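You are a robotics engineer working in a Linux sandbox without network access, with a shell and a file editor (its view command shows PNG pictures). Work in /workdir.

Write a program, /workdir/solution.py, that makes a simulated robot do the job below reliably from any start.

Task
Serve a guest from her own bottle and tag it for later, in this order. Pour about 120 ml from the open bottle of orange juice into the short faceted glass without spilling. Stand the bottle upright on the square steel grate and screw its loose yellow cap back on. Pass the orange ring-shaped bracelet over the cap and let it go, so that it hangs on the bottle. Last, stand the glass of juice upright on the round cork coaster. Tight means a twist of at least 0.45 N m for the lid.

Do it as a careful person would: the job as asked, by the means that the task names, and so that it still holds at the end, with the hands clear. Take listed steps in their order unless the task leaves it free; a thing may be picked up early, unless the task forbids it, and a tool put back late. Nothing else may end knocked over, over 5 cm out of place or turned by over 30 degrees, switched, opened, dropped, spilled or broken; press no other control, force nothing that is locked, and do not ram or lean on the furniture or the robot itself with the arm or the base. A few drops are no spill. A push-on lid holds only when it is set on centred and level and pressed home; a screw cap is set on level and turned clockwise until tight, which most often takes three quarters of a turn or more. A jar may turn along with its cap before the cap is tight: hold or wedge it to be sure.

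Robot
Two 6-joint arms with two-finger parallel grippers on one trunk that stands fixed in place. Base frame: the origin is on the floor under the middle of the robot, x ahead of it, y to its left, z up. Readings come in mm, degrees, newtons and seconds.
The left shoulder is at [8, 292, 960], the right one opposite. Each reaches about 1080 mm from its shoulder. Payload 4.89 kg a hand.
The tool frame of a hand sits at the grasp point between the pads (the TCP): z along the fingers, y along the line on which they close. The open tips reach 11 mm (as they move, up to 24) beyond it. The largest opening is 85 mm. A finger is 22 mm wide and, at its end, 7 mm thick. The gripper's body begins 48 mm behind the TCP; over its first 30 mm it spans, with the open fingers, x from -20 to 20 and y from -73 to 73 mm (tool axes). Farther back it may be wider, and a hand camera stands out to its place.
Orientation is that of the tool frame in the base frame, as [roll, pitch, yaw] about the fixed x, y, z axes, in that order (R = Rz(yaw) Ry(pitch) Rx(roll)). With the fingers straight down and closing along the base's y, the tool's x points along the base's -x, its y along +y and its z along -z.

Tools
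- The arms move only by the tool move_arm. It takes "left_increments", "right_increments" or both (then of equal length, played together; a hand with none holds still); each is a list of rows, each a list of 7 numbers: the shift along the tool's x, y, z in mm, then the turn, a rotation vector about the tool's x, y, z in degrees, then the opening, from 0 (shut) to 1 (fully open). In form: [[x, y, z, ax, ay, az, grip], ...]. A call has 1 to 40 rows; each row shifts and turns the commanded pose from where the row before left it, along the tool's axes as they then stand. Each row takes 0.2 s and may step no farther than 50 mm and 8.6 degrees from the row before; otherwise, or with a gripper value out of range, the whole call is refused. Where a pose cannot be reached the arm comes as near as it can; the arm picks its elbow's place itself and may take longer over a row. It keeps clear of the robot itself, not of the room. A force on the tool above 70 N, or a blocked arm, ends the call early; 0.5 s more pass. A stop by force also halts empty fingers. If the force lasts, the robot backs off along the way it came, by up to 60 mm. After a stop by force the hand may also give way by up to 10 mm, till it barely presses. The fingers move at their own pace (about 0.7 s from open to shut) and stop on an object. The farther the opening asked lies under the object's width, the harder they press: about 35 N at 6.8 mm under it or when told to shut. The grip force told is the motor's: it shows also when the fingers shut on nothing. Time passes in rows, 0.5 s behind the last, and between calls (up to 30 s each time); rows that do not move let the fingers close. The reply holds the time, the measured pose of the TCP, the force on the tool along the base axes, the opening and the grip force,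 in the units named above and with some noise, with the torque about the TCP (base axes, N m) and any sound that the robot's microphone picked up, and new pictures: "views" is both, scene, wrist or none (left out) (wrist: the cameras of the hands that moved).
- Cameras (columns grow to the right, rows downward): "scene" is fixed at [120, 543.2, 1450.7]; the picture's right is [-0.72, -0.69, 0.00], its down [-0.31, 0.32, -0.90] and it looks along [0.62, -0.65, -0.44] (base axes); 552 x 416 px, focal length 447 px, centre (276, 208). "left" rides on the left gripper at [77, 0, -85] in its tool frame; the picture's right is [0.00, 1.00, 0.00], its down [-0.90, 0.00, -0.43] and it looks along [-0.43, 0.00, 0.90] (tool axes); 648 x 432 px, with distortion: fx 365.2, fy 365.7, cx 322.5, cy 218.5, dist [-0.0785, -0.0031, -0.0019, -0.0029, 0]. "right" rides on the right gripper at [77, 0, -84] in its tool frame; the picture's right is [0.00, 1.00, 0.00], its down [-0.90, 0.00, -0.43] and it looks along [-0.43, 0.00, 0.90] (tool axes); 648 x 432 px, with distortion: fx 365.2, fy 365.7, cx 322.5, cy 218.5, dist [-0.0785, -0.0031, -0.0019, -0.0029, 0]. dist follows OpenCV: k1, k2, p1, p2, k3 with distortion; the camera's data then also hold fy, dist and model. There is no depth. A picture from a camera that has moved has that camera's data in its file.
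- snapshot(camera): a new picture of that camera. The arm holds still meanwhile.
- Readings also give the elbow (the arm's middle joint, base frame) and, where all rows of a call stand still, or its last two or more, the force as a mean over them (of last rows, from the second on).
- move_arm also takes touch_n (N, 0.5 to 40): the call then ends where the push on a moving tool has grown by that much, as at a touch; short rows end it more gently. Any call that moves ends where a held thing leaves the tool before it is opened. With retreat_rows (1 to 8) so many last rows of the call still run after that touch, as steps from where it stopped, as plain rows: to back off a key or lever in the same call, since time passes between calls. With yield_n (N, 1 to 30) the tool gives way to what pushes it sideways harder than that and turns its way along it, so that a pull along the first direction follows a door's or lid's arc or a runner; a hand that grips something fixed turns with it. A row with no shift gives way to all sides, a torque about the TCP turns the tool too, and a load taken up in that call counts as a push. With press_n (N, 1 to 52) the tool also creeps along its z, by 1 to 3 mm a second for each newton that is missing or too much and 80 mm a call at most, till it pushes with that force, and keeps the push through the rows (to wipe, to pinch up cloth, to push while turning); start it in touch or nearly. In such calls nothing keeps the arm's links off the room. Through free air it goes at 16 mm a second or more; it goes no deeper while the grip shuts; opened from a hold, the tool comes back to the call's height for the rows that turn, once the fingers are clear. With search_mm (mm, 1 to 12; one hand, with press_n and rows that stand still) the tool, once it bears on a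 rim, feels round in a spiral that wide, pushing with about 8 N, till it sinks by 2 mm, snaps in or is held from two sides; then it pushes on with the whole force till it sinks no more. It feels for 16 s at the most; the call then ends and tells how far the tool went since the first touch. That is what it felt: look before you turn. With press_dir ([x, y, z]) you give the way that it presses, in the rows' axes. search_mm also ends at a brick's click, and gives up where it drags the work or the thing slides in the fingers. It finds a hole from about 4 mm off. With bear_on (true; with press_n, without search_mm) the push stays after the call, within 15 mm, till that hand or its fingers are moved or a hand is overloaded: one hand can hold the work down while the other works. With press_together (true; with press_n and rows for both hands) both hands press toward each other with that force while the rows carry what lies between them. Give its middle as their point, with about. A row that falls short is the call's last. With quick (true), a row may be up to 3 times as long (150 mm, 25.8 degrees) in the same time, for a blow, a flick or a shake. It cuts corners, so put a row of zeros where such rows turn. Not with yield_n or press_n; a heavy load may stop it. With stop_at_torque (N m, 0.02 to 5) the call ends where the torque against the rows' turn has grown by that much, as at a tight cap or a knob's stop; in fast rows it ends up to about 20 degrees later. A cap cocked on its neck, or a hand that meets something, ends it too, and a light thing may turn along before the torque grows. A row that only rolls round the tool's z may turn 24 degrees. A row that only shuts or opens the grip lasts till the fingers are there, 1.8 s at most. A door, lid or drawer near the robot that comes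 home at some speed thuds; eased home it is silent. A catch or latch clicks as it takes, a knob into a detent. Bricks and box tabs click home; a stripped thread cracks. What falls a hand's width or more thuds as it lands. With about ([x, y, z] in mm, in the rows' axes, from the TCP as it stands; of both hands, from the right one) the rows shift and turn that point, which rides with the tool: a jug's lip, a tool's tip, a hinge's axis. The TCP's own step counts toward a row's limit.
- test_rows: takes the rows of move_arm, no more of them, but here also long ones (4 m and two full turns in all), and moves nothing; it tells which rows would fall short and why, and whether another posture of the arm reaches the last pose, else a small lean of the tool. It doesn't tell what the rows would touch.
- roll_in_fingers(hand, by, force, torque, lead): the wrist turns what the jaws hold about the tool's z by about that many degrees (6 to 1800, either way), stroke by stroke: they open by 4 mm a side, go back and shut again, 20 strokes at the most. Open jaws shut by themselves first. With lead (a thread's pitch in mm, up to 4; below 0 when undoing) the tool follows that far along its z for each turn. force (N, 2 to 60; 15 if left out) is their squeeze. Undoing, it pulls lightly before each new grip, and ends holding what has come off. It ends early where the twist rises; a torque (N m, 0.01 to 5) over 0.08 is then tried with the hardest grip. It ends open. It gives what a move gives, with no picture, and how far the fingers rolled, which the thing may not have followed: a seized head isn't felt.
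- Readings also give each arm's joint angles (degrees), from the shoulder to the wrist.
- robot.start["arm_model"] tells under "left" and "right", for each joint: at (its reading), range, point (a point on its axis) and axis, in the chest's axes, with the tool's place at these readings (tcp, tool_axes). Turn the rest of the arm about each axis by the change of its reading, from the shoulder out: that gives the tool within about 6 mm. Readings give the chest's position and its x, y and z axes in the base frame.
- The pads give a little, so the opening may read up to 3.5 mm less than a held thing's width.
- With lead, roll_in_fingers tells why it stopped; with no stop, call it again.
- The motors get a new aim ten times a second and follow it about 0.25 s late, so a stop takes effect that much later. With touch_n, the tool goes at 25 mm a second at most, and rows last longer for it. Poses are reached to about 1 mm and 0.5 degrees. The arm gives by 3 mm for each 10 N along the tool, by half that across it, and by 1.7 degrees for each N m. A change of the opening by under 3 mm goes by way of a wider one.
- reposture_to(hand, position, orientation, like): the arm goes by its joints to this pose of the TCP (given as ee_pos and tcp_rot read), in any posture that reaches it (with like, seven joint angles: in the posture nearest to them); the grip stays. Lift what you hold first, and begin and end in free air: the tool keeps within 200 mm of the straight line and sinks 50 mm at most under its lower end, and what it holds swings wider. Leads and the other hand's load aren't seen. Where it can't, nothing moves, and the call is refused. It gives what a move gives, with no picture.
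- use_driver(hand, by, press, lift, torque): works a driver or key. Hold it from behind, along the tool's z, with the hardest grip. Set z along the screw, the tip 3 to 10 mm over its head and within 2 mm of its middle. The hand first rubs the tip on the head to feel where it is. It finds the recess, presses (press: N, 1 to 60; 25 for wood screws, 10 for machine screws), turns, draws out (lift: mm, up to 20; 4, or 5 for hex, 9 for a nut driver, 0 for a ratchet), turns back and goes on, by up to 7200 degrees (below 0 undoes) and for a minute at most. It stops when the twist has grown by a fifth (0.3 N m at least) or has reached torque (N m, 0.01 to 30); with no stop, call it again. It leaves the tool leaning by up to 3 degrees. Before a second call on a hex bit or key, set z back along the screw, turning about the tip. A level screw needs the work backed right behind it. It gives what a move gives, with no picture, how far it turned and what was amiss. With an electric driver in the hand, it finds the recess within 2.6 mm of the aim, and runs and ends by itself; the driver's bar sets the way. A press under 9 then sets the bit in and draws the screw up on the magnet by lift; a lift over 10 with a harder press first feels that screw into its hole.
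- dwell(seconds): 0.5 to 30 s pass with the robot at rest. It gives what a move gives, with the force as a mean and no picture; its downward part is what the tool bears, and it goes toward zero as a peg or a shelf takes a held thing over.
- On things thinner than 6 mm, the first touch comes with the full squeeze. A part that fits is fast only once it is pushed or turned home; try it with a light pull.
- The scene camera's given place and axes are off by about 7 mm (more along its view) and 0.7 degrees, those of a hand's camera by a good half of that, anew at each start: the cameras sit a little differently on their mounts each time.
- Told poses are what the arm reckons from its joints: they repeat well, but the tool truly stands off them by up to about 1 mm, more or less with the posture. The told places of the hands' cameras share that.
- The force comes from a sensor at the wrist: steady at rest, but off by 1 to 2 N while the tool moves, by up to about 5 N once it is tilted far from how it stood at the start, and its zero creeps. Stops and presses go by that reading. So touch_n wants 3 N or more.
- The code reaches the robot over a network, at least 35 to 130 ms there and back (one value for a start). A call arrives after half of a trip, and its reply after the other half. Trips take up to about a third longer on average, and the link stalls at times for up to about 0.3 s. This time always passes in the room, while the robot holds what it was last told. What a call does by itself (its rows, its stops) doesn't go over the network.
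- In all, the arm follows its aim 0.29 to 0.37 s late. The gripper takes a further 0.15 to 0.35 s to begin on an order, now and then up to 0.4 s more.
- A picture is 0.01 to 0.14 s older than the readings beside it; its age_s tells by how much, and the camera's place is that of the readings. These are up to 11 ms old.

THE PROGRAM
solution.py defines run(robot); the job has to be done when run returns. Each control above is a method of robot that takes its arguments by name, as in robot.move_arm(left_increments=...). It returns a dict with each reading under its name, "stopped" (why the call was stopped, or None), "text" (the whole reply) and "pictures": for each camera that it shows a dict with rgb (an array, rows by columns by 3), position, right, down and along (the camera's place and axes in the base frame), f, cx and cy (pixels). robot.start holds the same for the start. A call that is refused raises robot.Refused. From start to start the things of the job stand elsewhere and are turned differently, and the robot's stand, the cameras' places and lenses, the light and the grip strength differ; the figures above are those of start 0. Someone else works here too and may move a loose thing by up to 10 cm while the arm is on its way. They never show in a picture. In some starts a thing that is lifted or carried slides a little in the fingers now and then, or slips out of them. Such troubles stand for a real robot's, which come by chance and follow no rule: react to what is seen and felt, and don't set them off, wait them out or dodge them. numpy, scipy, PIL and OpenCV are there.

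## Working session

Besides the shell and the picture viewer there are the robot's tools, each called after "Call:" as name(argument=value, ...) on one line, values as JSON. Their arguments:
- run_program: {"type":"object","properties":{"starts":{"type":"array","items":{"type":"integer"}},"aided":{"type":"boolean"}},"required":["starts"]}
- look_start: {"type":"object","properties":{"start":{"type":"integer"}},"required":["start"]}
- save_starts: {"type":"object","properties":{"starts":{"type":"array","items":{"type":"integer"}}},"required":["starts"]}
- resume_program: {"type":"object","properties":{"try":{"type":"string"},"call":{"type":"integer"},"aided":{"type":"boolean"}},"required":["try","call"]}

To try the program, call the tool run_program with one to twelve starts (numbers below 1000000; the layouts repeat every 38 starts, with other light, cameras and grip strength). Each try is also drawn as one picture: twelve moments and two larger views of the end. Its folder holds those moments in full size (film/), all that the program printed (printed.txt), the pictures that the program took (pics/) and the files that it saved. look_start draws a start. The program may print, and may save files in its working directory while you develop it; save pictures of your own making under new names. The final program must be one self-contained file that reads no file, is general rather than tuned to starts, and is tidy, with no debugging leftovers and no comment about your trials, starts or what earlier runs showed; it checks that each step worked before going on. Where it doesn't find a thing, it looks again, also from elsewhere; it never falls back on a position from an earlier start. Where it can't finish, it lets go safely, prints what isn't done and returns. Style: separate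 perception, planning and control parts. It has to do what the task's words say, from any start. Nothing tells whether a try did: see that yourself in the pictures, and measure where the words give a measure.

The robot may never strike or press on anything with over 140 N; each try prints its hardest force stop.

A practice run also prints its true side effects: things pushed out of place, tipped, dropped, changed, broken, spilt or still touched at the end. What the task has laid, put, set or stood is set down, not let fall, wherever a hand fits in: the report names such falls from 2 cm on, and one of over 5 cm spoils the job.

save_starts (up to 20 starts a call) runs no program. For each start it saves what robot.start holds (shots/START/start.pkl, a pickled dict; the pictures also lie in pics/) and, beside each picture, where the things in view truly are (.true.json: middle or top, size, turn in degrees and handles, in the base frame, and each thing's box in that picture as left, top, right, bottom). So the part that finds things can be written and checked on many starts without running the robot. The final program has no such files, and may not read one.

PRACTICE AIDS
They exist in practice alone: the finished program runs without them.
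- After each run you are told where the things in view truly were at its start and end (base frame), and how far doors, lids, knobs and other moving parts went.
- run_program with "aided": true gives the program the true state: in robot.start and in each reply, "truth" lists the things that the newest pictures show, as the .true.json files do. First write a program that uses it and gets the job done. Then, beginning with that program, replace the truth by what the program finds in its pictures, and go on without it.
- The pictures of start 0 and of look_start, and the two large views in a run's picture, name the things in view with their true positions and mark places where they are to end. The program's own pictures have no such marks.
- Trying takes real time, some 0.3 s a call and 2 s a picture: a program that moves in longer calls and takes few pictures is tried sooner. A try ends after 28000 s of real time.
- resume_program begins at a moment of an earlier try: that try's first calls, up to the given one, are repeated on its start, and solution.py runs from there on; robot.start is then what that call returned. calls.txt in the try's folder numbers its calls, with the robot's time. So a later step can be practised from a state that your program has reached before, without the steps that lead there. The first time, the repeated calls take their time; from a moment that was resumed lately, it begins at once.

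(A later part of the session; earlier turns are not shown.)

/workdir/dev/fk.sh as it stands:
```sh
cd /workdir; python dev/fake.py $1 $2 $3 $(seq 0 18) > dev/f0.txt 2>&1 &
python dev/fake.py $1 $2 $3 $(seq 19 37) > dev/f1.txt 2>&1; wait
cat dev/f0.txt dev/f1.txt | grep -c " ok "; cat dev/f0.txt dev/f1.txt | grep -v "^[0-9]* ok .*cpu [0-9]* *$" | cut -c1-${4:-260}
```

```bash
cd /workdir; head -c 29000 src/f_bench.py
```

```text
WITHIN_A_PUSH = 125.0               # how far from its known place a thing is looked for at first
CHANCE_SCORES = (0.2, 0.17, 0.15, 0.13)  # what shadows and seams may score after each round of overviews


class Bench:
    """The two arms at the counter and what is known of the things on it: looks, takes and puts."""

    def __init__(self, robot):
        self.arms = Arms(robot)
        self.mounts = {side: told_mount(robot.start["pictures"][side], self.arms.pose(side)) for side in SIDES}
        self.places = {}                # of the things that stand free
        self.lost = set()               # things that fell and have not been seen since
        self.floor = TABLE              # the arms stay above it
        self.juice = 0.0                # in the glass
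        self.latest = {}                # each hand's last view

    # ---- getting about ----

    def room(self, side=None):
        """The counter as it is known; for one arm, with the other arm where it stands."""
        room = Room(self.arms.models, self.places, self.floor)
        return room.beside(self.arms.stance(other(side)), self.arms.pose(other(side))) if side else room

    @contextlib.contextmanager
    def keeping_high(self):
        """Raises the hands and keeps them above all things, while it is not known where one of them is."""
        for side in filter(self.arms.is_mobile, SIDES):
            if (missing := OVER_ALL_THINGS + 110 - self.arms.pose(side)[2, 3]) > 30:
                self.go_to_any(side, shift(np.outer((1.0, 0.7, 0.4), missing * UP)) @ self.arms.pose(side))
        self.floor = OVER_ALL_THINGS
        try:
            yield
        finally:
            self.floor = TABLE

    def go_to_any(self, side, goals):
        """Goes round all that is known to the first of the poses that it can get to; tells whether it did."""
        arms = self.arms
        for goal in goals:
            if close_to(arms.pose(side), goal):
                return True
            if (path := self.room(side).route(arms.stance(side), arms.pose(side), goal)) is not None:
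                arms.move(side, path, STEADY if arms.load[side] else BRISK)
                return True
        return False

    def travel(self, side, goal):
        """Goes to a pose; if need be, the other hand makes room."""
        if not self.go_to_any(side, [goal]):
            self.park(other(side), clear_of=[goal])
            if not self.go_to_any(side, [goal]):
                raise Trouble(f"the {side} arm has no free way")

    def park(self, side, clear_of=()):
        """Takes a hand, if it is idle, out of the way, also of the poses that the other one is going to."""
        arms, room = self.arms, self.room(side)
        if arms.is_shut(side):
            return
        if len(clear_of):
            room = room.beside(arms.stance(other(side)), np.array(clear_of))
        poses = np.array(rest_poses(side, arms.stance(side).flipped))
        costs = room.cost(arms.stance(side), poses[:, None]) + 0.3 * np.arange(len(poses))
        self.go_to_any(side, poses[np.argsort(costs)])

    def swing_in(self, side):
        """Brings an arm that stands far out to the side round to the counter."""
        arms = self.arms
        if (excess := OUTWARD_SWING[side] + 10 - arms.swing(side)) > 0:
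            arms.move(side, arms.models[side].swung(arms.pose(side), np.linspace(0, excess, 12)[1:]), BRISK)

    def set_posture(self, side, flipped):
        if self.arms.stance(side).flipped != flipped:
            self.park(other(side))
            self.travel(side, flipping_pose(side, not flipped))
            self.arms.reposture(side, flipping_pose(side, flipped), flipped)

    # ---- looking ----

    def view(self, side, target=None):
        """A new view that leaves out the other arm, or as much of it as is nearer than a target."""
        arms, load = self.arms, self.arms.load[other(side)]
        view = View(arms.picture(side), arms.pose(side), arms.width(side), self.mounts[side])
        solids = [ball[:3] + ball[3] * unit(grid((1, 1, 1), 1)) for ball in self.room(side).balls if ball[3] > 0]
        solids += [solid_of(load.name, self.held_pose(other(side)))] if load else []
        depth = np.inf if target is None else np.linalg.norm(target - view.eye)
        self.latest[side] = view.hide(solid for solid in solids if cdist(solid, [view.eye]).min() < depth)
        return view

    def look_of(self, name):
        return served_look(self.juice) if name == "glass" and self.juice > 30 else LOOKS[name]

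    def overview(self, side, stops):
        views = []
        self.park(other(side))
        for flipped, pose in stops:
            self.set_posture(side, flipped)
            if self.go_to_any(side, [pose]):
                views.append(self.view(side))
        self.park(side)
        return views

    def survey(self):
        """Finds out how the cameras sit, and where all things are."""
        views = []
        for side in SIDES:
            self.swing_in(side)
        for side in SIDES:
            with self.keeping_high():
                own = self.overview(side, survey_stops(side, 0))
            self.mounts[side] = mount_from_pads(own, self.mounts[side])
            views += [view.mounted(self.mounts[side]) for view in own]
        for name in ("bottle", "grate", "coaster", "cap", "ring", "glass"):
            self.search_counter(name, views)

    def search_counter(self, name, views):
        """Finds a thing anywhere on the counter, taking more pictures until the views show it."""
        bases = [None] + [n for n in BASES if name in self.lost - set(BASES)]
        for round_, chance in enumerate(CHANCE_SCORES, 1):
            if views:
                score, place, clear = max((self.search_on(base, name, views) for base in bases), key=lambda r: r[0])
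                if score >= max(chance, 0.7 * self.look_of(name).least):
                    return self.note_place(name, place, clear)
            with self.keeping_high():
                for side in SIDES:
                    if round_ < len(CHANCE_SCORES) and not self.arms.is_shut(side):
                        views += self.overview(side, survey_stops(side, round_))
        raise Trouble(f"the {name} is nowhere to be seen")

    def search_on(self, base, name, views):
        """The score and place of a thing on a base or the bare counter, and the views with other things left out."""
        solids = [solid_of(n, frame(*p)) for n, p in self.places.items() if n not in (name, base)]
        clear, area = [view.without(solids) for view in views], WORK_AREA
        if base:
            x, y, z = top_of(self.room(), base)
            area = (x - RADIUS[base], y - RADIUS[base]), (x + RADIUS[base], y + RADIUS[base]), z
        looks = [LOOKS[name], wheel_look(name)] if name in SEAT and name in self.lost else [self.look_of(name)]
        taken = [(p.foot, (WIDTH[n] + WIDTH[name]) / 2) for n, p in self.places.items()
                 if name in WIDTH and n in set(VESSELS) - self.lost - {name}]
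        place, score = max((search(look, clear, *area, taken=taken) for look in looks), key=lambda result: result[1])
        return score, place, clear

    def note_place(self, name, place, views):
        """Enters where the views show a thing, on whatever lies under it there."""
        foot = ground_under(self.room().without(name), place.foot)
        if foot[2] != place.foot[2]:
            place = refine(self.look_of(name), views, Place(foot, place.yaw))[0]
        self.places[name] = place._replace(yaw=chip_yaw(views, place.foot)) if name == "ring" else place
        self.lost.discard(name)

    def spot(self, side, name, slack=0.0):
        """One look at a thing from where the hand is; tells how far it is from where it was thought to be.

        Within the slack, its known place stands.
        """
        view, known = self.view(side, self.places[name].foot), self.places[name]
        in_front = [solid_of(n, frame(*p)) for n, p in self.places.items()
                    if HEIGHT[n] > max(50, HEIGHT[name]) and (n == "bottle" or self.juice > 30)
                    and gap(p.foot, view.eye) < gap(known.foot, view.eye) + 20]
        place = locate(self.look_of(name), view.without(in_front), known, WITHIN_A_PUSH)
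        if place is None:
            return np.inf
        off = gap(place.foot, known.foot)
        if off >= slack:
            self.note_place(name, place._replace(yaw=known.yaw) if name == "bottle" and off < 12 else place, [view])
        return off

    def go_to_see(self, side, target, pitch, distance, clear_of=()):
        """Brings a hand's camera to where it sees a point well; tells whether it could.

        The other hand makes way if it hides the point; `clear_of` are poses that it is going to.
        """
        arms, mate = self.arms, other(side)

        def looks(room):
            later = room.beside(arms.stance(mate), np.array(clear_of)) if len(clear_of) else room
            return plan_look(room, later, arms.stance(side), arms.pose(side), target, pitch, distance)

        if self.go_to_any(side, looks(self.room(side))):
            return True
        if arms.is_mobile(mate) and len(looks(self.room())):
            for pose in plan_standing_off(self.room(mate), arms.stance(mate), [arms.pose(mate), *clear_of[:1]]):
                if len(looks(self.room().beside(arms.stance(mate), pose))) and self.go_to_any(mate, [pose]):
                    return self.go_to_any(side, looks(self.room(side)))
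        return False

    def middle_of(self, name):
        return self.places[name].foot + min(HEIGHT[name] / 2, 60) * UP

    def confirm(self, side, name, pitch, slack=0.0, clear_of=()):
        """Has an idle hand look whether a thing still stands about where it did; if not, finds it."""
        known = self.places[name]
        in_view = any(self.go_to_see(side, self.middle_of(name), pitch, 330.0, poses) for poses in (clear_of, ()))
        if not in_view or not np.isfinite(self.spot(side, name, slack)):
            self.find(side, name)
        return gap(self.places[name].foot, known.foot) < 15

    def find(self, side, name):
        """Looks for a thing that is not where it was thought to be: from above, then all over the counter."""
        views = []
        self.lost.add(name)
        for hand, pitch, distance in ((side, 60, 430), (other(side), 60, 430), (side, 42, 470)):
            if len(views) < 2 and not self.arms.is_shut(hand):
                if self.go_to_see(hand, self.middle_of(name), pitch, distance):
                    views.append(self.view(hand))
        self.search_counter(name, views)
        if name in SEAT:
            self.lay_flat(side, name)

    def lay_flat(self, side, name):
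        """Has a hand look closely at the cap or the bracelet, and tips it over if it stands on its edge."""
        self.set_posture(side, False)
        if not self.go_to_see(side, self.middle_of(name), 75.0, 230.0):
            return
        if wheel := find_wheel(name, self.view(side), self.places[name].foot):
            self.lost.add(name)
            side, way = plan_toppling(self.room(), name, wheel)
            if side:
                self.set_posture(side, False)
                self.park(other(side), clear_of=way)
                self.arms.command[side] = FULL_OPENING
                self.travel(side, way[0])
                self.arms.move(side, way[1:], PROBE)
            raise Trouble(f"the {name} stood on its edge")

    def is_on_bottle(self, side, name):
        """Has an idle hand look whether the cap or the bracelet, if it fell near the bottle, lies on it."""
        bottle = self.places.get("bottle")
        if bottle is None or gap(bottle.foot, self.places[name].foot) > 90:
            return False
        self.set_posture(side, False)
        return (self.go_to_see(side, bottle.foot + SEAT[name] * UP, 60.0, 230.0)
                and lies_on_bottle(name, self.view(side), bottle.foot))

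    def nearest_hand(self, name):
        """The idle hand that is nearest to a thing."""
        arms = self.arms
        return min(SIDES, key=lambda side: (arms.is_shut(side), gap(arms.pose(side)[:3, 3], self.places[name].foot)))

    # ---- taking ----

    def held_pose(self, side):
        return self.arms.pose(side) @ np.linalg.inv(self.arms.load[side].tool)

    def held_grip(self, side):
        name, tool = self.arms.load[side]
        flipped = self.arms.stance(side).flipped
        roll = np.sign(self.arms.roll(side)) if name in VESSELS and not flipped else 0
        return Grip(flipped, tool, min(FULL_OPENING, WIDTH[name] + 24), 0.0, roll)

    def grips(self, side, name):
        return abs(self.arms.width(side) - WIDTH[name]) < WIDTH_SLACK

    def holds(self, side):
        load = self.arms.load[side]
        return load is not None and self.arms.width(side) > WIDTH[load.name] - WIDTH_SLACK

    def hand_with(self, name):
        return next((side for side, load in self.arms.load.items() if load and load.name == name), None)

    def take(self, name, plan):
        """Has a hand lift a thing, unless one holds it already; gives that hand."""
        if not self.hand_with(name):
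            side, tool = self.seize(name, plan)
            self.arms.load[side] = Load(name, tool)
            height = self.places.pop(name).foot[2] + LIFT
            for _ in range(2):
                if (missing := height - self.held_pose(side)[2, 3]) > 8:
                    self.arms.move(side, [shift(missing * UP) @ self.arms.pose(side)], GENTLE)
                    self.check_hold(side)
        return self.hand_with(name)

    def seize(self, name, plan):
        """Closes a hand on a thing in the way that `plan` finds best; gives the hand and its pose on the thing."""
        arms = self.arms
        for _ in range(ATTEMPTS):
            grasp = plan(self.room())
            if not np.isfinite(grasp.cost):
                raise Trouble(f"there is no way to take the {name}")
            side, heading = grasp.side, self.reach(name, grasp)
            if heading is None:
                continue
            tool = np.linalg.inv(frame(self.places[name].foot, heading)) @ arms.pose(side)
            tool[1, 3] = 0.0
            arms.grip(side, 0.0)
            if self.grips(side, name):
                return side, self.true_hold(side, name, tool)
            arms.grip(side, grasp.grip.opening)
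            self.back_off(side, name, tool)
            self.find(side, name)
        raise Trouble(f"the {name} could not be taken")

    def true_hold(self, side, name, tool):
        """The tool's pose on a thing that it has just closed on, with the depth of the grip taken from a look."""
        if name == "glass":
            return tool
        thing = self.arms.pose(side) @ np.linalg.inv(tool)
        ahead, score = offset_in_hand(name, self.view(side), thing, np.eye(3)[0], (-10, 10))
        return shift((-ahead, 0, 0)) @ tool if score > 0.3 else tool

    def reach(self, name, grasp):
        """Brings the open fingers round a thing, looking on the way; gives the heading, or None to plan anew."""
        arms, side, grip, heading = self.arms, grasp.side, grasp.grip, grasp.heading
        far, near, *_, hold = approach(name, grip.tool)

        def pose(step):
            return frame(self.places[name].foot, heading) @ step

        self.set_posture(side, grip.flipped)
        self.park(other(side), clear_of=[pose(far), pose(hold)])
        arms.command[side] = grip.opening
        self.travel(side, pose(far))
        start = arms.pose(side)
        for step, slack in ((near, 20.0), (hold, 10.0)):
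            off = self.spot(side, name)
            heading = plan_grasp(self.room(side), side, name, grip, heading).heading if off <= slack else None
            if heading is None:
                break
            if step is near:
                arms.move(side, [pose(near)], GENTLE, 1.0)
            elif not arms.feel(side, pose(hold), 8.0, PROBE):
                return heading
        arms.move(side, [start], GENTLE)
        if not np.isfinite(off) or off > 20 and name == "bottle":
            self.find(side, name)
        return None

    def follow_slide(self, side):
        """Looks how far down a hand's thing has slid in the fingers; tells whether it still sits well."""
        name, tool = self.arms.load[side]
        if not self.holds(side):
            raise Trouble(f"the {name} slipped out")
        slide, sits_well = slide_in_hand(name, self.view(side), self.held_pose(side))
        self.arms.load[side] = Load(name, shift(-slide * UP) @ tool)
        return sits_well

    def check_hold(self, side):
        """Makes sure that a hand's thing sits well enough to work with; gives the view."""
        if not self.follow_slide(side):
            raise Trouble(f"the {self.arms.load[side].name} sits badly in the fingers")
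        return self.latest[side]

    def turn_cap_over(self, giver):
        """Passes the cap, held upside down, to the other hand, which takes it by its top; gives that hand."""
        arms, taker = self.arms, other(giver)
        grip = plan_taking_over(self.room(), taker)
        handovers = plan_handovers(self.room(), giver, arms.load[giver].tool, grip)
        self.set_posture(taker, False)
        arms.command[taker] = grip.opening
        for give, (ready, *_, take) in itertools.islice(handovers, 8):
            self.park(taker, clear_of=[give])
            if not self.go_to_any(giver, [give]):
                continue
            self.check_hold(giver)
            if self.go_to_any(taker, [ready]):
                if arms.feel(taker, take, 8.0, PROBE):
                    raise Trouble("the fingers met the cap")
                arms.grip(taker, 0.0)
                if not self.grips(taker, "cap"):
                    raise Trouble("the other hand missed the cap")
                arms.load[taker] = Load("cap", grip.tool)
                self.release(giver)
                arms.load[taker] = Load("cap", self.true_hold(taker, "cap", grip.tool))
                self.park(giver)
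                return taker
        raise Trouble("the cap cannot be passed from hand to hand")

    # ---- putting ----

    def back_off(self, side, name, tool):
        """Draws the open fingers away from a thing, the way they came."""
        thing = self.arms.pose(side) @ np.linalg.inv(tool)
        first, *rest = thing @ approach(name, tool)[-2::-1]
        room, stance = self.room(), self.arms.stance(side)
        self.arms.move(side, [first, *itertools.takewhile(lambda pose: room.in_reach(stance, pose), rest)], GENTLE)

    def release(self, side):
        """Opens the hand, leaving its thing where it is, and backs off."""
        arms, (name, tool) = self.arms, self.arms.load[side]
        arms.grip(side, self.held_grip(side).opening)
        arms.load[side] = None
        self.back_off(side, name, tool)

    def landing(self, side, foot, extra=0.0):
        """Poses of the hand for setting its thing down: over the foot point, then on its way out."""
        name, grip = self.arms.load[side].name, self.held_grip(side)
        placing = plan_setting_down(self.room(), side, name, grip, foot, extra)
        if not np.isfinite(placing.cost):
            raise Trouble(f"there is no way to set the {name} down")
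        return frame(foot, placing.heading) @ np.array([shift(LIFT * UP) @ grip.tool, *approach(name, grip.tool)])

    def lower(self, side):
        """Lowers the held thing; tells whether it came to stand on what should be under it."""
        foot = self.held_pose(side)[:3, 3]
        drop = foot[2] - ground_under(self.room(), foot)[2]
        return self.arms.feel(side, shift(-(drop + 10) * UP) @ self.arms.pose(side), 4.0)

    def let_stand(self, side):
        """Lets go of a thing that stands, and looks whether it stayed."""
        name, thing = self.arms.load[side].name, self.held_pose(side)
        self.places[name] = Place(ground_under(self.room(), thing[:3, 3]), bearing(thing[:3, 0]))
        self.release(side)
        if not np.isfinite(self.spot(side, name, slack=6.0)):
            self.find(side, name)

    def put_at(self, side, foot):
        self.travel(side, self.landing(side, foot)[0])
        self.follow_slide(side)
        if not self.lower(side):
            raise Trouble(f"the {self.arms.load[side].name} met nothing to stand on")
        self.let_stand(side)

    def put_on(self, side, base, extra=0.0):
        """Sets the held thing on the grate or coaster, which the other hand keeps an eye on."""
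        watcher, doubted = other(side), False

        def base_has_stayed():
            return doubted or looks_the_same(before, self.view(watcher), base, self.places[base].foot)

        for _ in range(ATTEMPTS):
            ways = self.landing(side, top_of(self.room(), base), extra)
            if not self.confirm(watcher, base, 55.0, 15.0, ways):
                doubted = False
                continue
            before = self.latest[watcher]
            self.travel(side, ways[0])
            self.follow_slide(side)
            if base_has_stayed():
                if self.lower(side) and base_has_stayed():
                    return self.let_stand(side)
                self.arms.move(side, ways[:1], GENTLE)
            doubted = True
        raise Trouble(f"the {base} does not stay in one place")

    def put_aside(self, side):
        """Sets the held thing down on the nearest clear spot that the hand gets to."""
        name, room = self.arms.load[side].name, self.room()
        below = np.append(self.held_pose(side)[:2, 3], TABLE)
        spots = sorted(free_spots(room, name), key=lambda spot: gap(spot, below))
        if spots and gap(spots[0], below) < 90 and elbow_room(room, name, below) > 20:
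            spots.insert(0, below)
        for most, spot in itertools.product((AWKWARD / 2, np.inf), spots):
            if plan_setting_down(room, side, name, self.held_grip(side), spot).cost < most:
                return self.put_at(side, spot)
        raise Trouble(f"there is no room to set the {name} down")

    def make_way(self, judge, names):
        """Moves one of the things to a better spot if the step that `judge` prices is too awkward as they stand."""
        if (cost := judge(self.room())) > AWKWARD:
            for name in names:
                relayed, spot = plan_relay(self.room(), name, judge)
                if relayed + 2 < cost:
                    return self.put_at(self.take(name, lambda room: plan_move(room, name, spot)), spot)

    # ---- after a setback ----

    def note_fall(self, name, pose):
        """Enters a thing as lost, somewhere below the pose that it last had."""
        self.places[name] = Place(ground_under(self.room(), pose[:3, 3]), bearing(pose[:3, 0]))
        self.lost.add(name)

    def doubt_vessels(self):
        """Has the bottle and the glass looked for again, since they may not stand where they are thought to."""
        self.lost |= self.places.keys() & set(VESSELS)

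    def free_hands(self):
        """Opens the hands that carry nothing and draws them out of whatever they are close to."""
        arms = self.arms
        for side in SIDES:
            if self.holds(side):
                continue
            if arms.load[side]:
                self.note_fall(arms.load[side].name, self.held_pose(side))
                arms.load[side] = None
            arms.grip(side, FULL_OPENING)
            here, room = arms.pose(side), self.room(side)
            if not np.isfinite(room.cost(arms.stance(side), here[None, None])[0]):
                ways = np.array([here @ shift((0, 0, -back)) for back in (60, 100, 30)] + [shift(70 * UP) @ here])
                ways = ways[room.in_reach(arms.stance(side), ways)]
                if len(ways):
                    arms.move(side, [ways[room.cost(arms.stance(side), ways[:, None]).argmin()]], GENTLE)

    def recover(self):
        """Gets the hands clear, finds what has gone astray, and sets down what is still held.

        Gives the names of the things that have come to lie on the bottle.
        """
        self.arms.wait(2.0)
        self.free_hands()
        on_bottle = set()
        for name in sorted(self.lost):
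            side = self.nearest_hand(name)
            if name in SEAT and self.is_on_bottle(side, name):
                on_bottle.add(name)
                self.lost.remove(name)
                del self.places[name]
            else:
                self.find(side, name)
        for side in SIDES:
            if self.arms.load[side]:
                self.put_aside(side)
        return on_bottle
```

```bash
cd /workdir; (time bash dev/fk.sh 1 1 1) > /tmp/fk1.txt 2>&1; head -1 /tmp/fk1.txt; grep -i -E "FAILED|Traceback|Not done" /tmp/fk1.txt | head -20; tail -5 /tmp/fk1.txt
```

```text
38
37 ok ml 124 t 311 calls 125 cpu 6 ['push coaster'] ['The glass holds about 124 ml.', 'The cap is tightened with 0.66 N m.']

real	2m8.275s
user	4m5.738s
sys	0m0.589s
```

```bash
cd /workdir; cat src/c_plan_core.py; nproc
```

```text
# ======================================================================================
# Planning
# ======================================================================================

# The shoulders are level with the counter, which curves round to the left one: a wider outward
# swing than this would bring a shoulder's housing against its edge.
OUTWARD_SWING = {"left": -20.0, "right": -45.0}


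class ArmModel:
    """Closed-form kinematics of one arm, read off the robot's own description of it.

    The wrist has two postures.  Plain, it reaches farthest with the fingers pointing down;
    flipped, it stays above a level tool, which is how things are taken from the side.
    """

    def __init__(self, start, side):
        model, used = start["arm_model"][side], [0, 1, 3, 4, 5, 6]
        chest = np.array(start["chest position"], float)
        points = np.array(model["point"])[used] + chest
        axes = unit(np.array(model["axis"])[used])
        tcp, tool = np.array(model["tcp"]) + chest, np.array(model["tool_axes"]).T
        normal = axes[1]
        self.limits = np.array(model["range"])[used]
        self.middle = self.limits.mean(1)
        self.limits[0, 0] = OUTWARD_SWING[side]
        self.base = points[0]
        self.hand_length = (tcp - points[4]) @ tool[:, 2]
        wrist = tcp - self.hand_length * tool[:, 2]
        self.offsets = (np.vstack([points[1:4], wrist]) - self.base) @ normal
        self.wrist_link = (wrist - points[4]) @ axes[4]
        upper, fore = (v - (v @ normal) * normal for v in np.diff(points[1:4], axis=0))
        self.upper, self.fore = np.linalg.norm(upper), np.linalg.norm(fore)
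        self.handed = np.sign(np.cross(normal, UP) @ (wrist - self.base))
        self.plain = np.sign(np.cross(normal, tool[:, 2]) @ axes[4])
        self.senses = np.sign([axes[0] @ UP, 1, axes[2] @ normal, axes[3] @ normal, 1, axes[5] @ tool[:, 2]])
        self.zero = np.array(model["at"])[used] - self._angles(normal, upper, fore, axes[4], tool)

    def _angles(self, normal, upper, fore, wrist_axis, tool):
        def angle(a, b, axis):
            return np.degrees(np.arctan2(dot(np.cross(a, b), axis), dot(a, b)))

        x, z = tool[..., 0], tool[..., 2]
        return self.senses * np.stack([
            bearing(normal), angle(UP, upper, normal), angle(upper, fore, normal),
            angle(fore, wrist_axis, normal), angle(normal, z, wrist_axis), angle(wrist_axis, x, z)], -1)

    def solve(self, poses, flipped):
        """Joint angles (NaN where out of reach) and the corners of the arm from shoulder to wrist."""
        z = poses[..., :3, 2]
        wrist = poses[..., :3, 3] - self.hand_length * z
        out = wrist - self.base
        with np.errstate(invalid="ignore"):
            radius = np.hypot(out[..., 0], out[..., 1])
            swing = np.degrees(np.arccos(self.offsets[3] / np.where(radius > 170, radius, np.nan)))
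            normal = direction(bearing(out) + self.handed * swing)
            wrist_axis = unit(np.cross(normal, z)) * self.plain * (-1 if flipped else 1)
            span = out - self.wrist_link * wrist_axis - self.offsets[3] * normal
            length = np.linalg.norm(span, axis=-1, keepdims=True)
            along = (self.upper ** 2 - self.fore ** 2 + length ** 2) / (2 * length)
            rise = np.sqrt(self.upper ** 2 - along ** 2)
            upper = (along * span - self.handed * rise * np.cross(normal, span)) / length
            joints = self.zero + self._angles(normal, upper, span - upper, wrist_axis, poses[..., :3, :3])
            joints = self.middle + wrap(joints - self.middle)
        planar = [0 * upper, upper, upper, span, span]
        corners = [self.base + v + self.offsets[i] * normal for v, i in zip(planar, (0, 0, 1, 2, 3))]
        return joints, np.stack(corners + [wrist], -2)

    def swung(self, pose, degrees):
        """Poses of the tool with only the shoulder's first joint turned by so much."""
        return shift(self.base) @ spin(UP, self.senses[0] * degrees) @ shift(-self.base) @ pose


def _link_balls():
    """Balls along the arm: the weights of its corners for each, and the radii."""
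    rows, radii = [], []
    for link, first, count, radius in ((0, 0.25, 5, 58.0), (2, 0, 8, 46.0), (3, 0, 3, 52.0), (4, 0.5, 2, 52.0)):
        for t in np.linspace(first, 1, count):
            rows.append((1 - t) * np.eye(6)[link] + t * np.eye(6)[link + 1])
            radii.append(radius)
    return np.array(rows), np.array(radii)


LINK_WEIGHTS, LINK_RADII = _link_balls()
UPPER_ARM_BALLS = 5
LONG_LINK_BALLS = 11                # those of the upper arm and forearm, which the hand may hit


def hand_balls(opening):
    """Balls (x, y, z, radius) that fill the gripper and its camera, in the tool frame."""
    tip, half = tip_reach(opening), opening / 2
    pairs = [(7, half + 4, tip - 4, 4), (-7, half + 4, tip - 4, 4), (0, half + 8, tip - 22, 11),
             (0, half + 14, tip - 42, 15), (0, half / 2 + 33, -58, 19), (0, 20, -68, 20),
             (-46, 8, -92, 9), (-46, 8, -108, 9)]
    singles = [(0, 0, -105, 38), (0, 0, -135, 39), (0, 0, -170, 41), (0, 0, -205, 42),
               (55, 0, -108, 11), (83, 0, -96, 22)]
    return np.array(pairs + [(x, -y, z, r) for x, y, z, r in pairs] + singles, float)


def load_balls(name):
    """Points on the outside of a thing, as balls of no size, in its own frame."""
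    outline = {"bottle": ((36, 0), (41, 12), (41, 85), (41, 160), (29, 190), (20, 212), (18, 232)),
               "glass": ((30, 0), (42, 60), (42, 90))}.get(name, ((RADIUS[name], 0),))
    around = direction(np.arange(0.0, 360.0, 45.0))
    points = np.vstack([radius * around + height * UP for radius, height in outline])
    return np.column_stack([points, np.zeros(len(points))])


def moved_balls(pose, balls):
    return np.column_stack([transform(pose, balls[:, :3]), balls[:, 3]])


def cylinders_of(name, place):
    """Upright cylinders (x, y, top, radius) that together enclose a standing thing."""
    if name == "bottle":
        parts = [(0, 0, 172, RADIUS[name]), (0, 0, 196, 34), (0, 0, HEIGHT[name], 23)]
    elif name == "grate":
        parts = [(x, y, HEIGHT[name], 21) for x in (-50, 50) for y in (-50, 50)] + [(0, 0, HEIGHT[name], 70)]
    else:
        parts = [(0, 0, HEIGHT[name], RADIUS[name])]
    return moved_balls(frame(*place), np.array(parts, float))


# A thing in a hand: its name and the tool's pose in the thing's frame.
Load = namedtuple("Load", "name tool")
# All that decides how much room an arm takes, apart from the pose of its tool.
Stance = namedtuple("Stance", "side flipped opening load")


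class Room:
    """Tells what arm poses cost: infinite where out of reach or in something's way."""

    POST = (0.0, 0.0, 3000.0, 70.0)  # the robot's own column, as a cylinder

    def __init__(self, models, places, floor=TABLE, balls=np.zeros((0, 4))):
        self.models, self.places, self.floor, self.balls = models, dict(places), floor, balls

    def without(self, *names):
        return Room(self.models, {n: p for n, p in self.places.items() if n not in names}, self.floor, self.balls)

    def having(self, name, place):
        return Room(self.models, {**self.places, name: place}, self.floor, self.balls)

    def beside(self, stance, poses):
        """This room with an arm standing in all of the poses."""
        _, centres, radii = self._body(stance, np.reshape(poses, (-1, 4, 4)))
        balls = np.column_stack([centres.reshape(-1, 3), np.tile(radii, len(centres))])
        return Room(self.models, self.places, self.floor, np.vstack([self.balls, balls[np.isfinite(balls[:, 0])]]))

    def _body(self, stance, poses):
        joints, corners = self.models[stance.side].solve(poses, stance.flipped)
        balls = hand_balls(stance.opening)
        if stance.load:
            balls = np.vstack([balls, moved_balls(np.linalg.inv(stance.load.tool), load_balls(stance.load.name))])
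        centres = np.concatenate([LINK_WEIGHTS @ corners, transform(poses, balls[:, :3])], -2)
        return joints, centres, np.concatenate([LINK_RADII, balls[:, 3]])

    def _strain(self, side, joints):
        limits = self.models[side].limits
        spare = np.minimum(joints - limits[:, 0], limits[:, 1] - joints).min(-1)
        elbow, wrist = joints[..., 2], np.abs(np.sin(np.radians(joints[..., 4])))
        cost = np.maximum(0, 1 - elbow / 40) ** 2 * 4 + np.maximum(0, 1 - wrist / 0.7) ** 2 * 3
        cost += np.maximum(0, 1 - (limits[5, 1] - np.abs(joints[..., 5])) / 16) ** 2 * 2
        return np.where((spare > 3) & (elbow > 9) & (elbow < 152) & (wrist > 0.25), cost, np.inf)

    def in_reach(self, stance, poses):
        return np.isfinite(self._strain(stance.side, self.models[stance.side].solve(poses, stance.flipped)[0]))

    def _crowding(self, centres, radii):
        cylinders = np.vstack([self.POST, *itertools.starmap(cylinders_of, self.places.items())])
        flat = centres.reshape(-1, 3)
        aside = cdist(flat[:, :2], cylinders[:, :2]) - cylinders[:, 3]
        above = flat[:, 2:] - cylinders[:, 2]
        apart = np.hypot(np.maximum(aside, 0), np.maximum(above, 0)) + np.minimum(np.maximum(aside, above), 0)
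        things = (apart.min(1).reshape(len(centres), -1) - radii).min(1)
        table = (centres[..., 2] - radii - self.floor + np.where(radii > 5, -4.0, 1.0))[:, UPPER_ARM_BALLS:]
        links, hand = centres[:, :LONG_LINK_BALLS], centres[:, len(LINK_RADII):]
        own = np.linalg.norm(links[:, :, None] - hand[:, None], axis=-1)
        own = (own - radii[:LONG_LINK_BALLS, None] - radii[len(LINK_RADII):]).min((1, 2))
        robot = own + 10
        if len(self.balls):
            apart = (cdist(flat, self.balls[:, :3]) - self.balls[:, 3]).min(1)
            robot = np.minimum(robot, (apart.reshape(len(centres), -1) - radii).min(1))
        cost = np.maximum(0, 1 - things / 35) ** 2 * 2 + np.maximum(0, 1 - robot / 70) ** 2 * 2
        return np.where((things > 6) & (table.min(1) > 0) & (robot > 20), cost, np.inf)

    def cost(self, stance, ways):
        """The cost of each way (N x K poses): that of its worst pose."""
        joints, centres, radii = self._body(stance, ways)
        cost = self._strain(stance.side, joints)
        cost[(np.abs(np.diff(joints, axis=1)) > 170).any((1, 2))] = np.inf
        open_ways = np.flatnonzero(np.isfinite(cost).all(1))
        for batch in np.array_split(open_ways, 1 + len(open_ways) * ways.shape[1] // 200):
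            if len(batch):
                cost[batch] += self._crowding(np.concatenate(centres[batch]), radii).reshape(len(batch), -1)
        return cost.max(1)

    def leg(self, stance, a, b, swing):
        """Closely spaced poses from a to b, rolling the long way round if the wrist needs it.

        The tool goes straight, or with `swing` the wrist goes on an arc round the shoulder.
        """
        model = self.models[stance.side]

        def poses(twist):
            turn = np.linalg.norm(turn_between(a, b)) + abs(twist)
            count = 2 + int(max(np.linalg.norm(b[:3, 3] - a[:3, 3]) / 20, turn / (4 if swing else 6)))
            path = between(a, b, np.linspace(0, 1, count), twist)
            if swing:
                wrists = (path[:, :3, 3] - model.hand_length * path[:, :3, 2] - model.base) * [1, 1, 0]
                radii, angles = (np.linspace(*ends[[0, -1]], count)
                                 for ends in (np.linalg.norm(wrists, axis=1), bearing(wrists)))
                path[:, :3, 3] += radii[:, None] * direction(angles) - wrists
            return path

        direct = poses(0.0)
        roll = model.solve(direct, stance.flipped)[0][:, 5]
        jump = np.nansum(np.diff(roll) - wrap(np.diff(roll)))
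        if abs(jump) > 180 and not (stance.load and stance.load.name in VESSELS):
            return poses(jump * model.senses[5])
        return direct

    def _risk(self, load, path):
        """What it costs to carry a thing high up, or over the glass."""
        feet = transform(path, np.linalg.inv(load.tool)[None, :3, 3])[:, 0]
        risk = np.sum(feet[:, 2] - TABLE) / (600 if load.name in VESSELS else 3000)
        if "glass" in self.places:
            risk += 0.3 * np.sum(np.linalg.norm((feet - self.places["glass"].foot)[:, :2], axis=1) < 90)
        return risk

    def route(self, stance, start, goal):
        """A free path of closely spaced poses from start to goal, or None."""
        base = self.models[stance.side].base

        def aside(pose, lift, pull):
            return shift(lift * UP - pull * unit((pose[:3, 3] - base) * [1, 1, 0])) @ pose

        def detours():
            yield []
            for lift, pull in sorted(itertools.product((0, 50, 110, 180, 260, 330), (0, 90, 180, 280)), key=sum)[1:]:
                top = min(start[2, 3], goal[2, 3]) + lift
                yield [aside(pose, max(0, top - pose[2, 3]), pull) for pose in (start, goal)]
            chance = np.random.default_rng(0)
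            for tried in range(160):
                middle = shift(chance.normal(0, 130, 3) * [1, 1, 0]) @ between(start, goal, [chance.random()])[0]
                lifts = chance.uniform(0, (200, 300, 200)) * (tried >= 20)
                corners = [aside(pose, up, chance.uniform(0, 120)) for pose, up in zip((start, middle, goal), lifts)]
                yield corners if tried >= 20 else [middle]

        ends = self.cost(stance, np.array([[start], [goal]]))
        if not np.isfinite(ends[1]):
            return None
        best, best_cost = None, np.inf
        for tried, (corners, swing) in enumerate(itertools.product(detours(), (False, True))):
            corners = [start] + corners + [goal]
            path = np.concatenate([self.leg(stance, a, b, swing)[1:] for a, b in zip(corners, corners[1:])])
            cost = 0.02 * len(path) + (self._risk(stance.load, path) if stance.load else 0.0)
            if cost + ends[1] < best_cost:
                away = np.linalg.norm(path[:, :3, 3] - start[:3, 3], axis=1) > (0 if np.isfinite(ends[0]) else 30)
                away[-1] = True
                cost += self.cost(stance, path[None, away.argmax():])[0]
                if cost < best_cost:
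                    best, best_cost = path, cost
            if best is not None and tried >= 87:
                break
        return best
2
```

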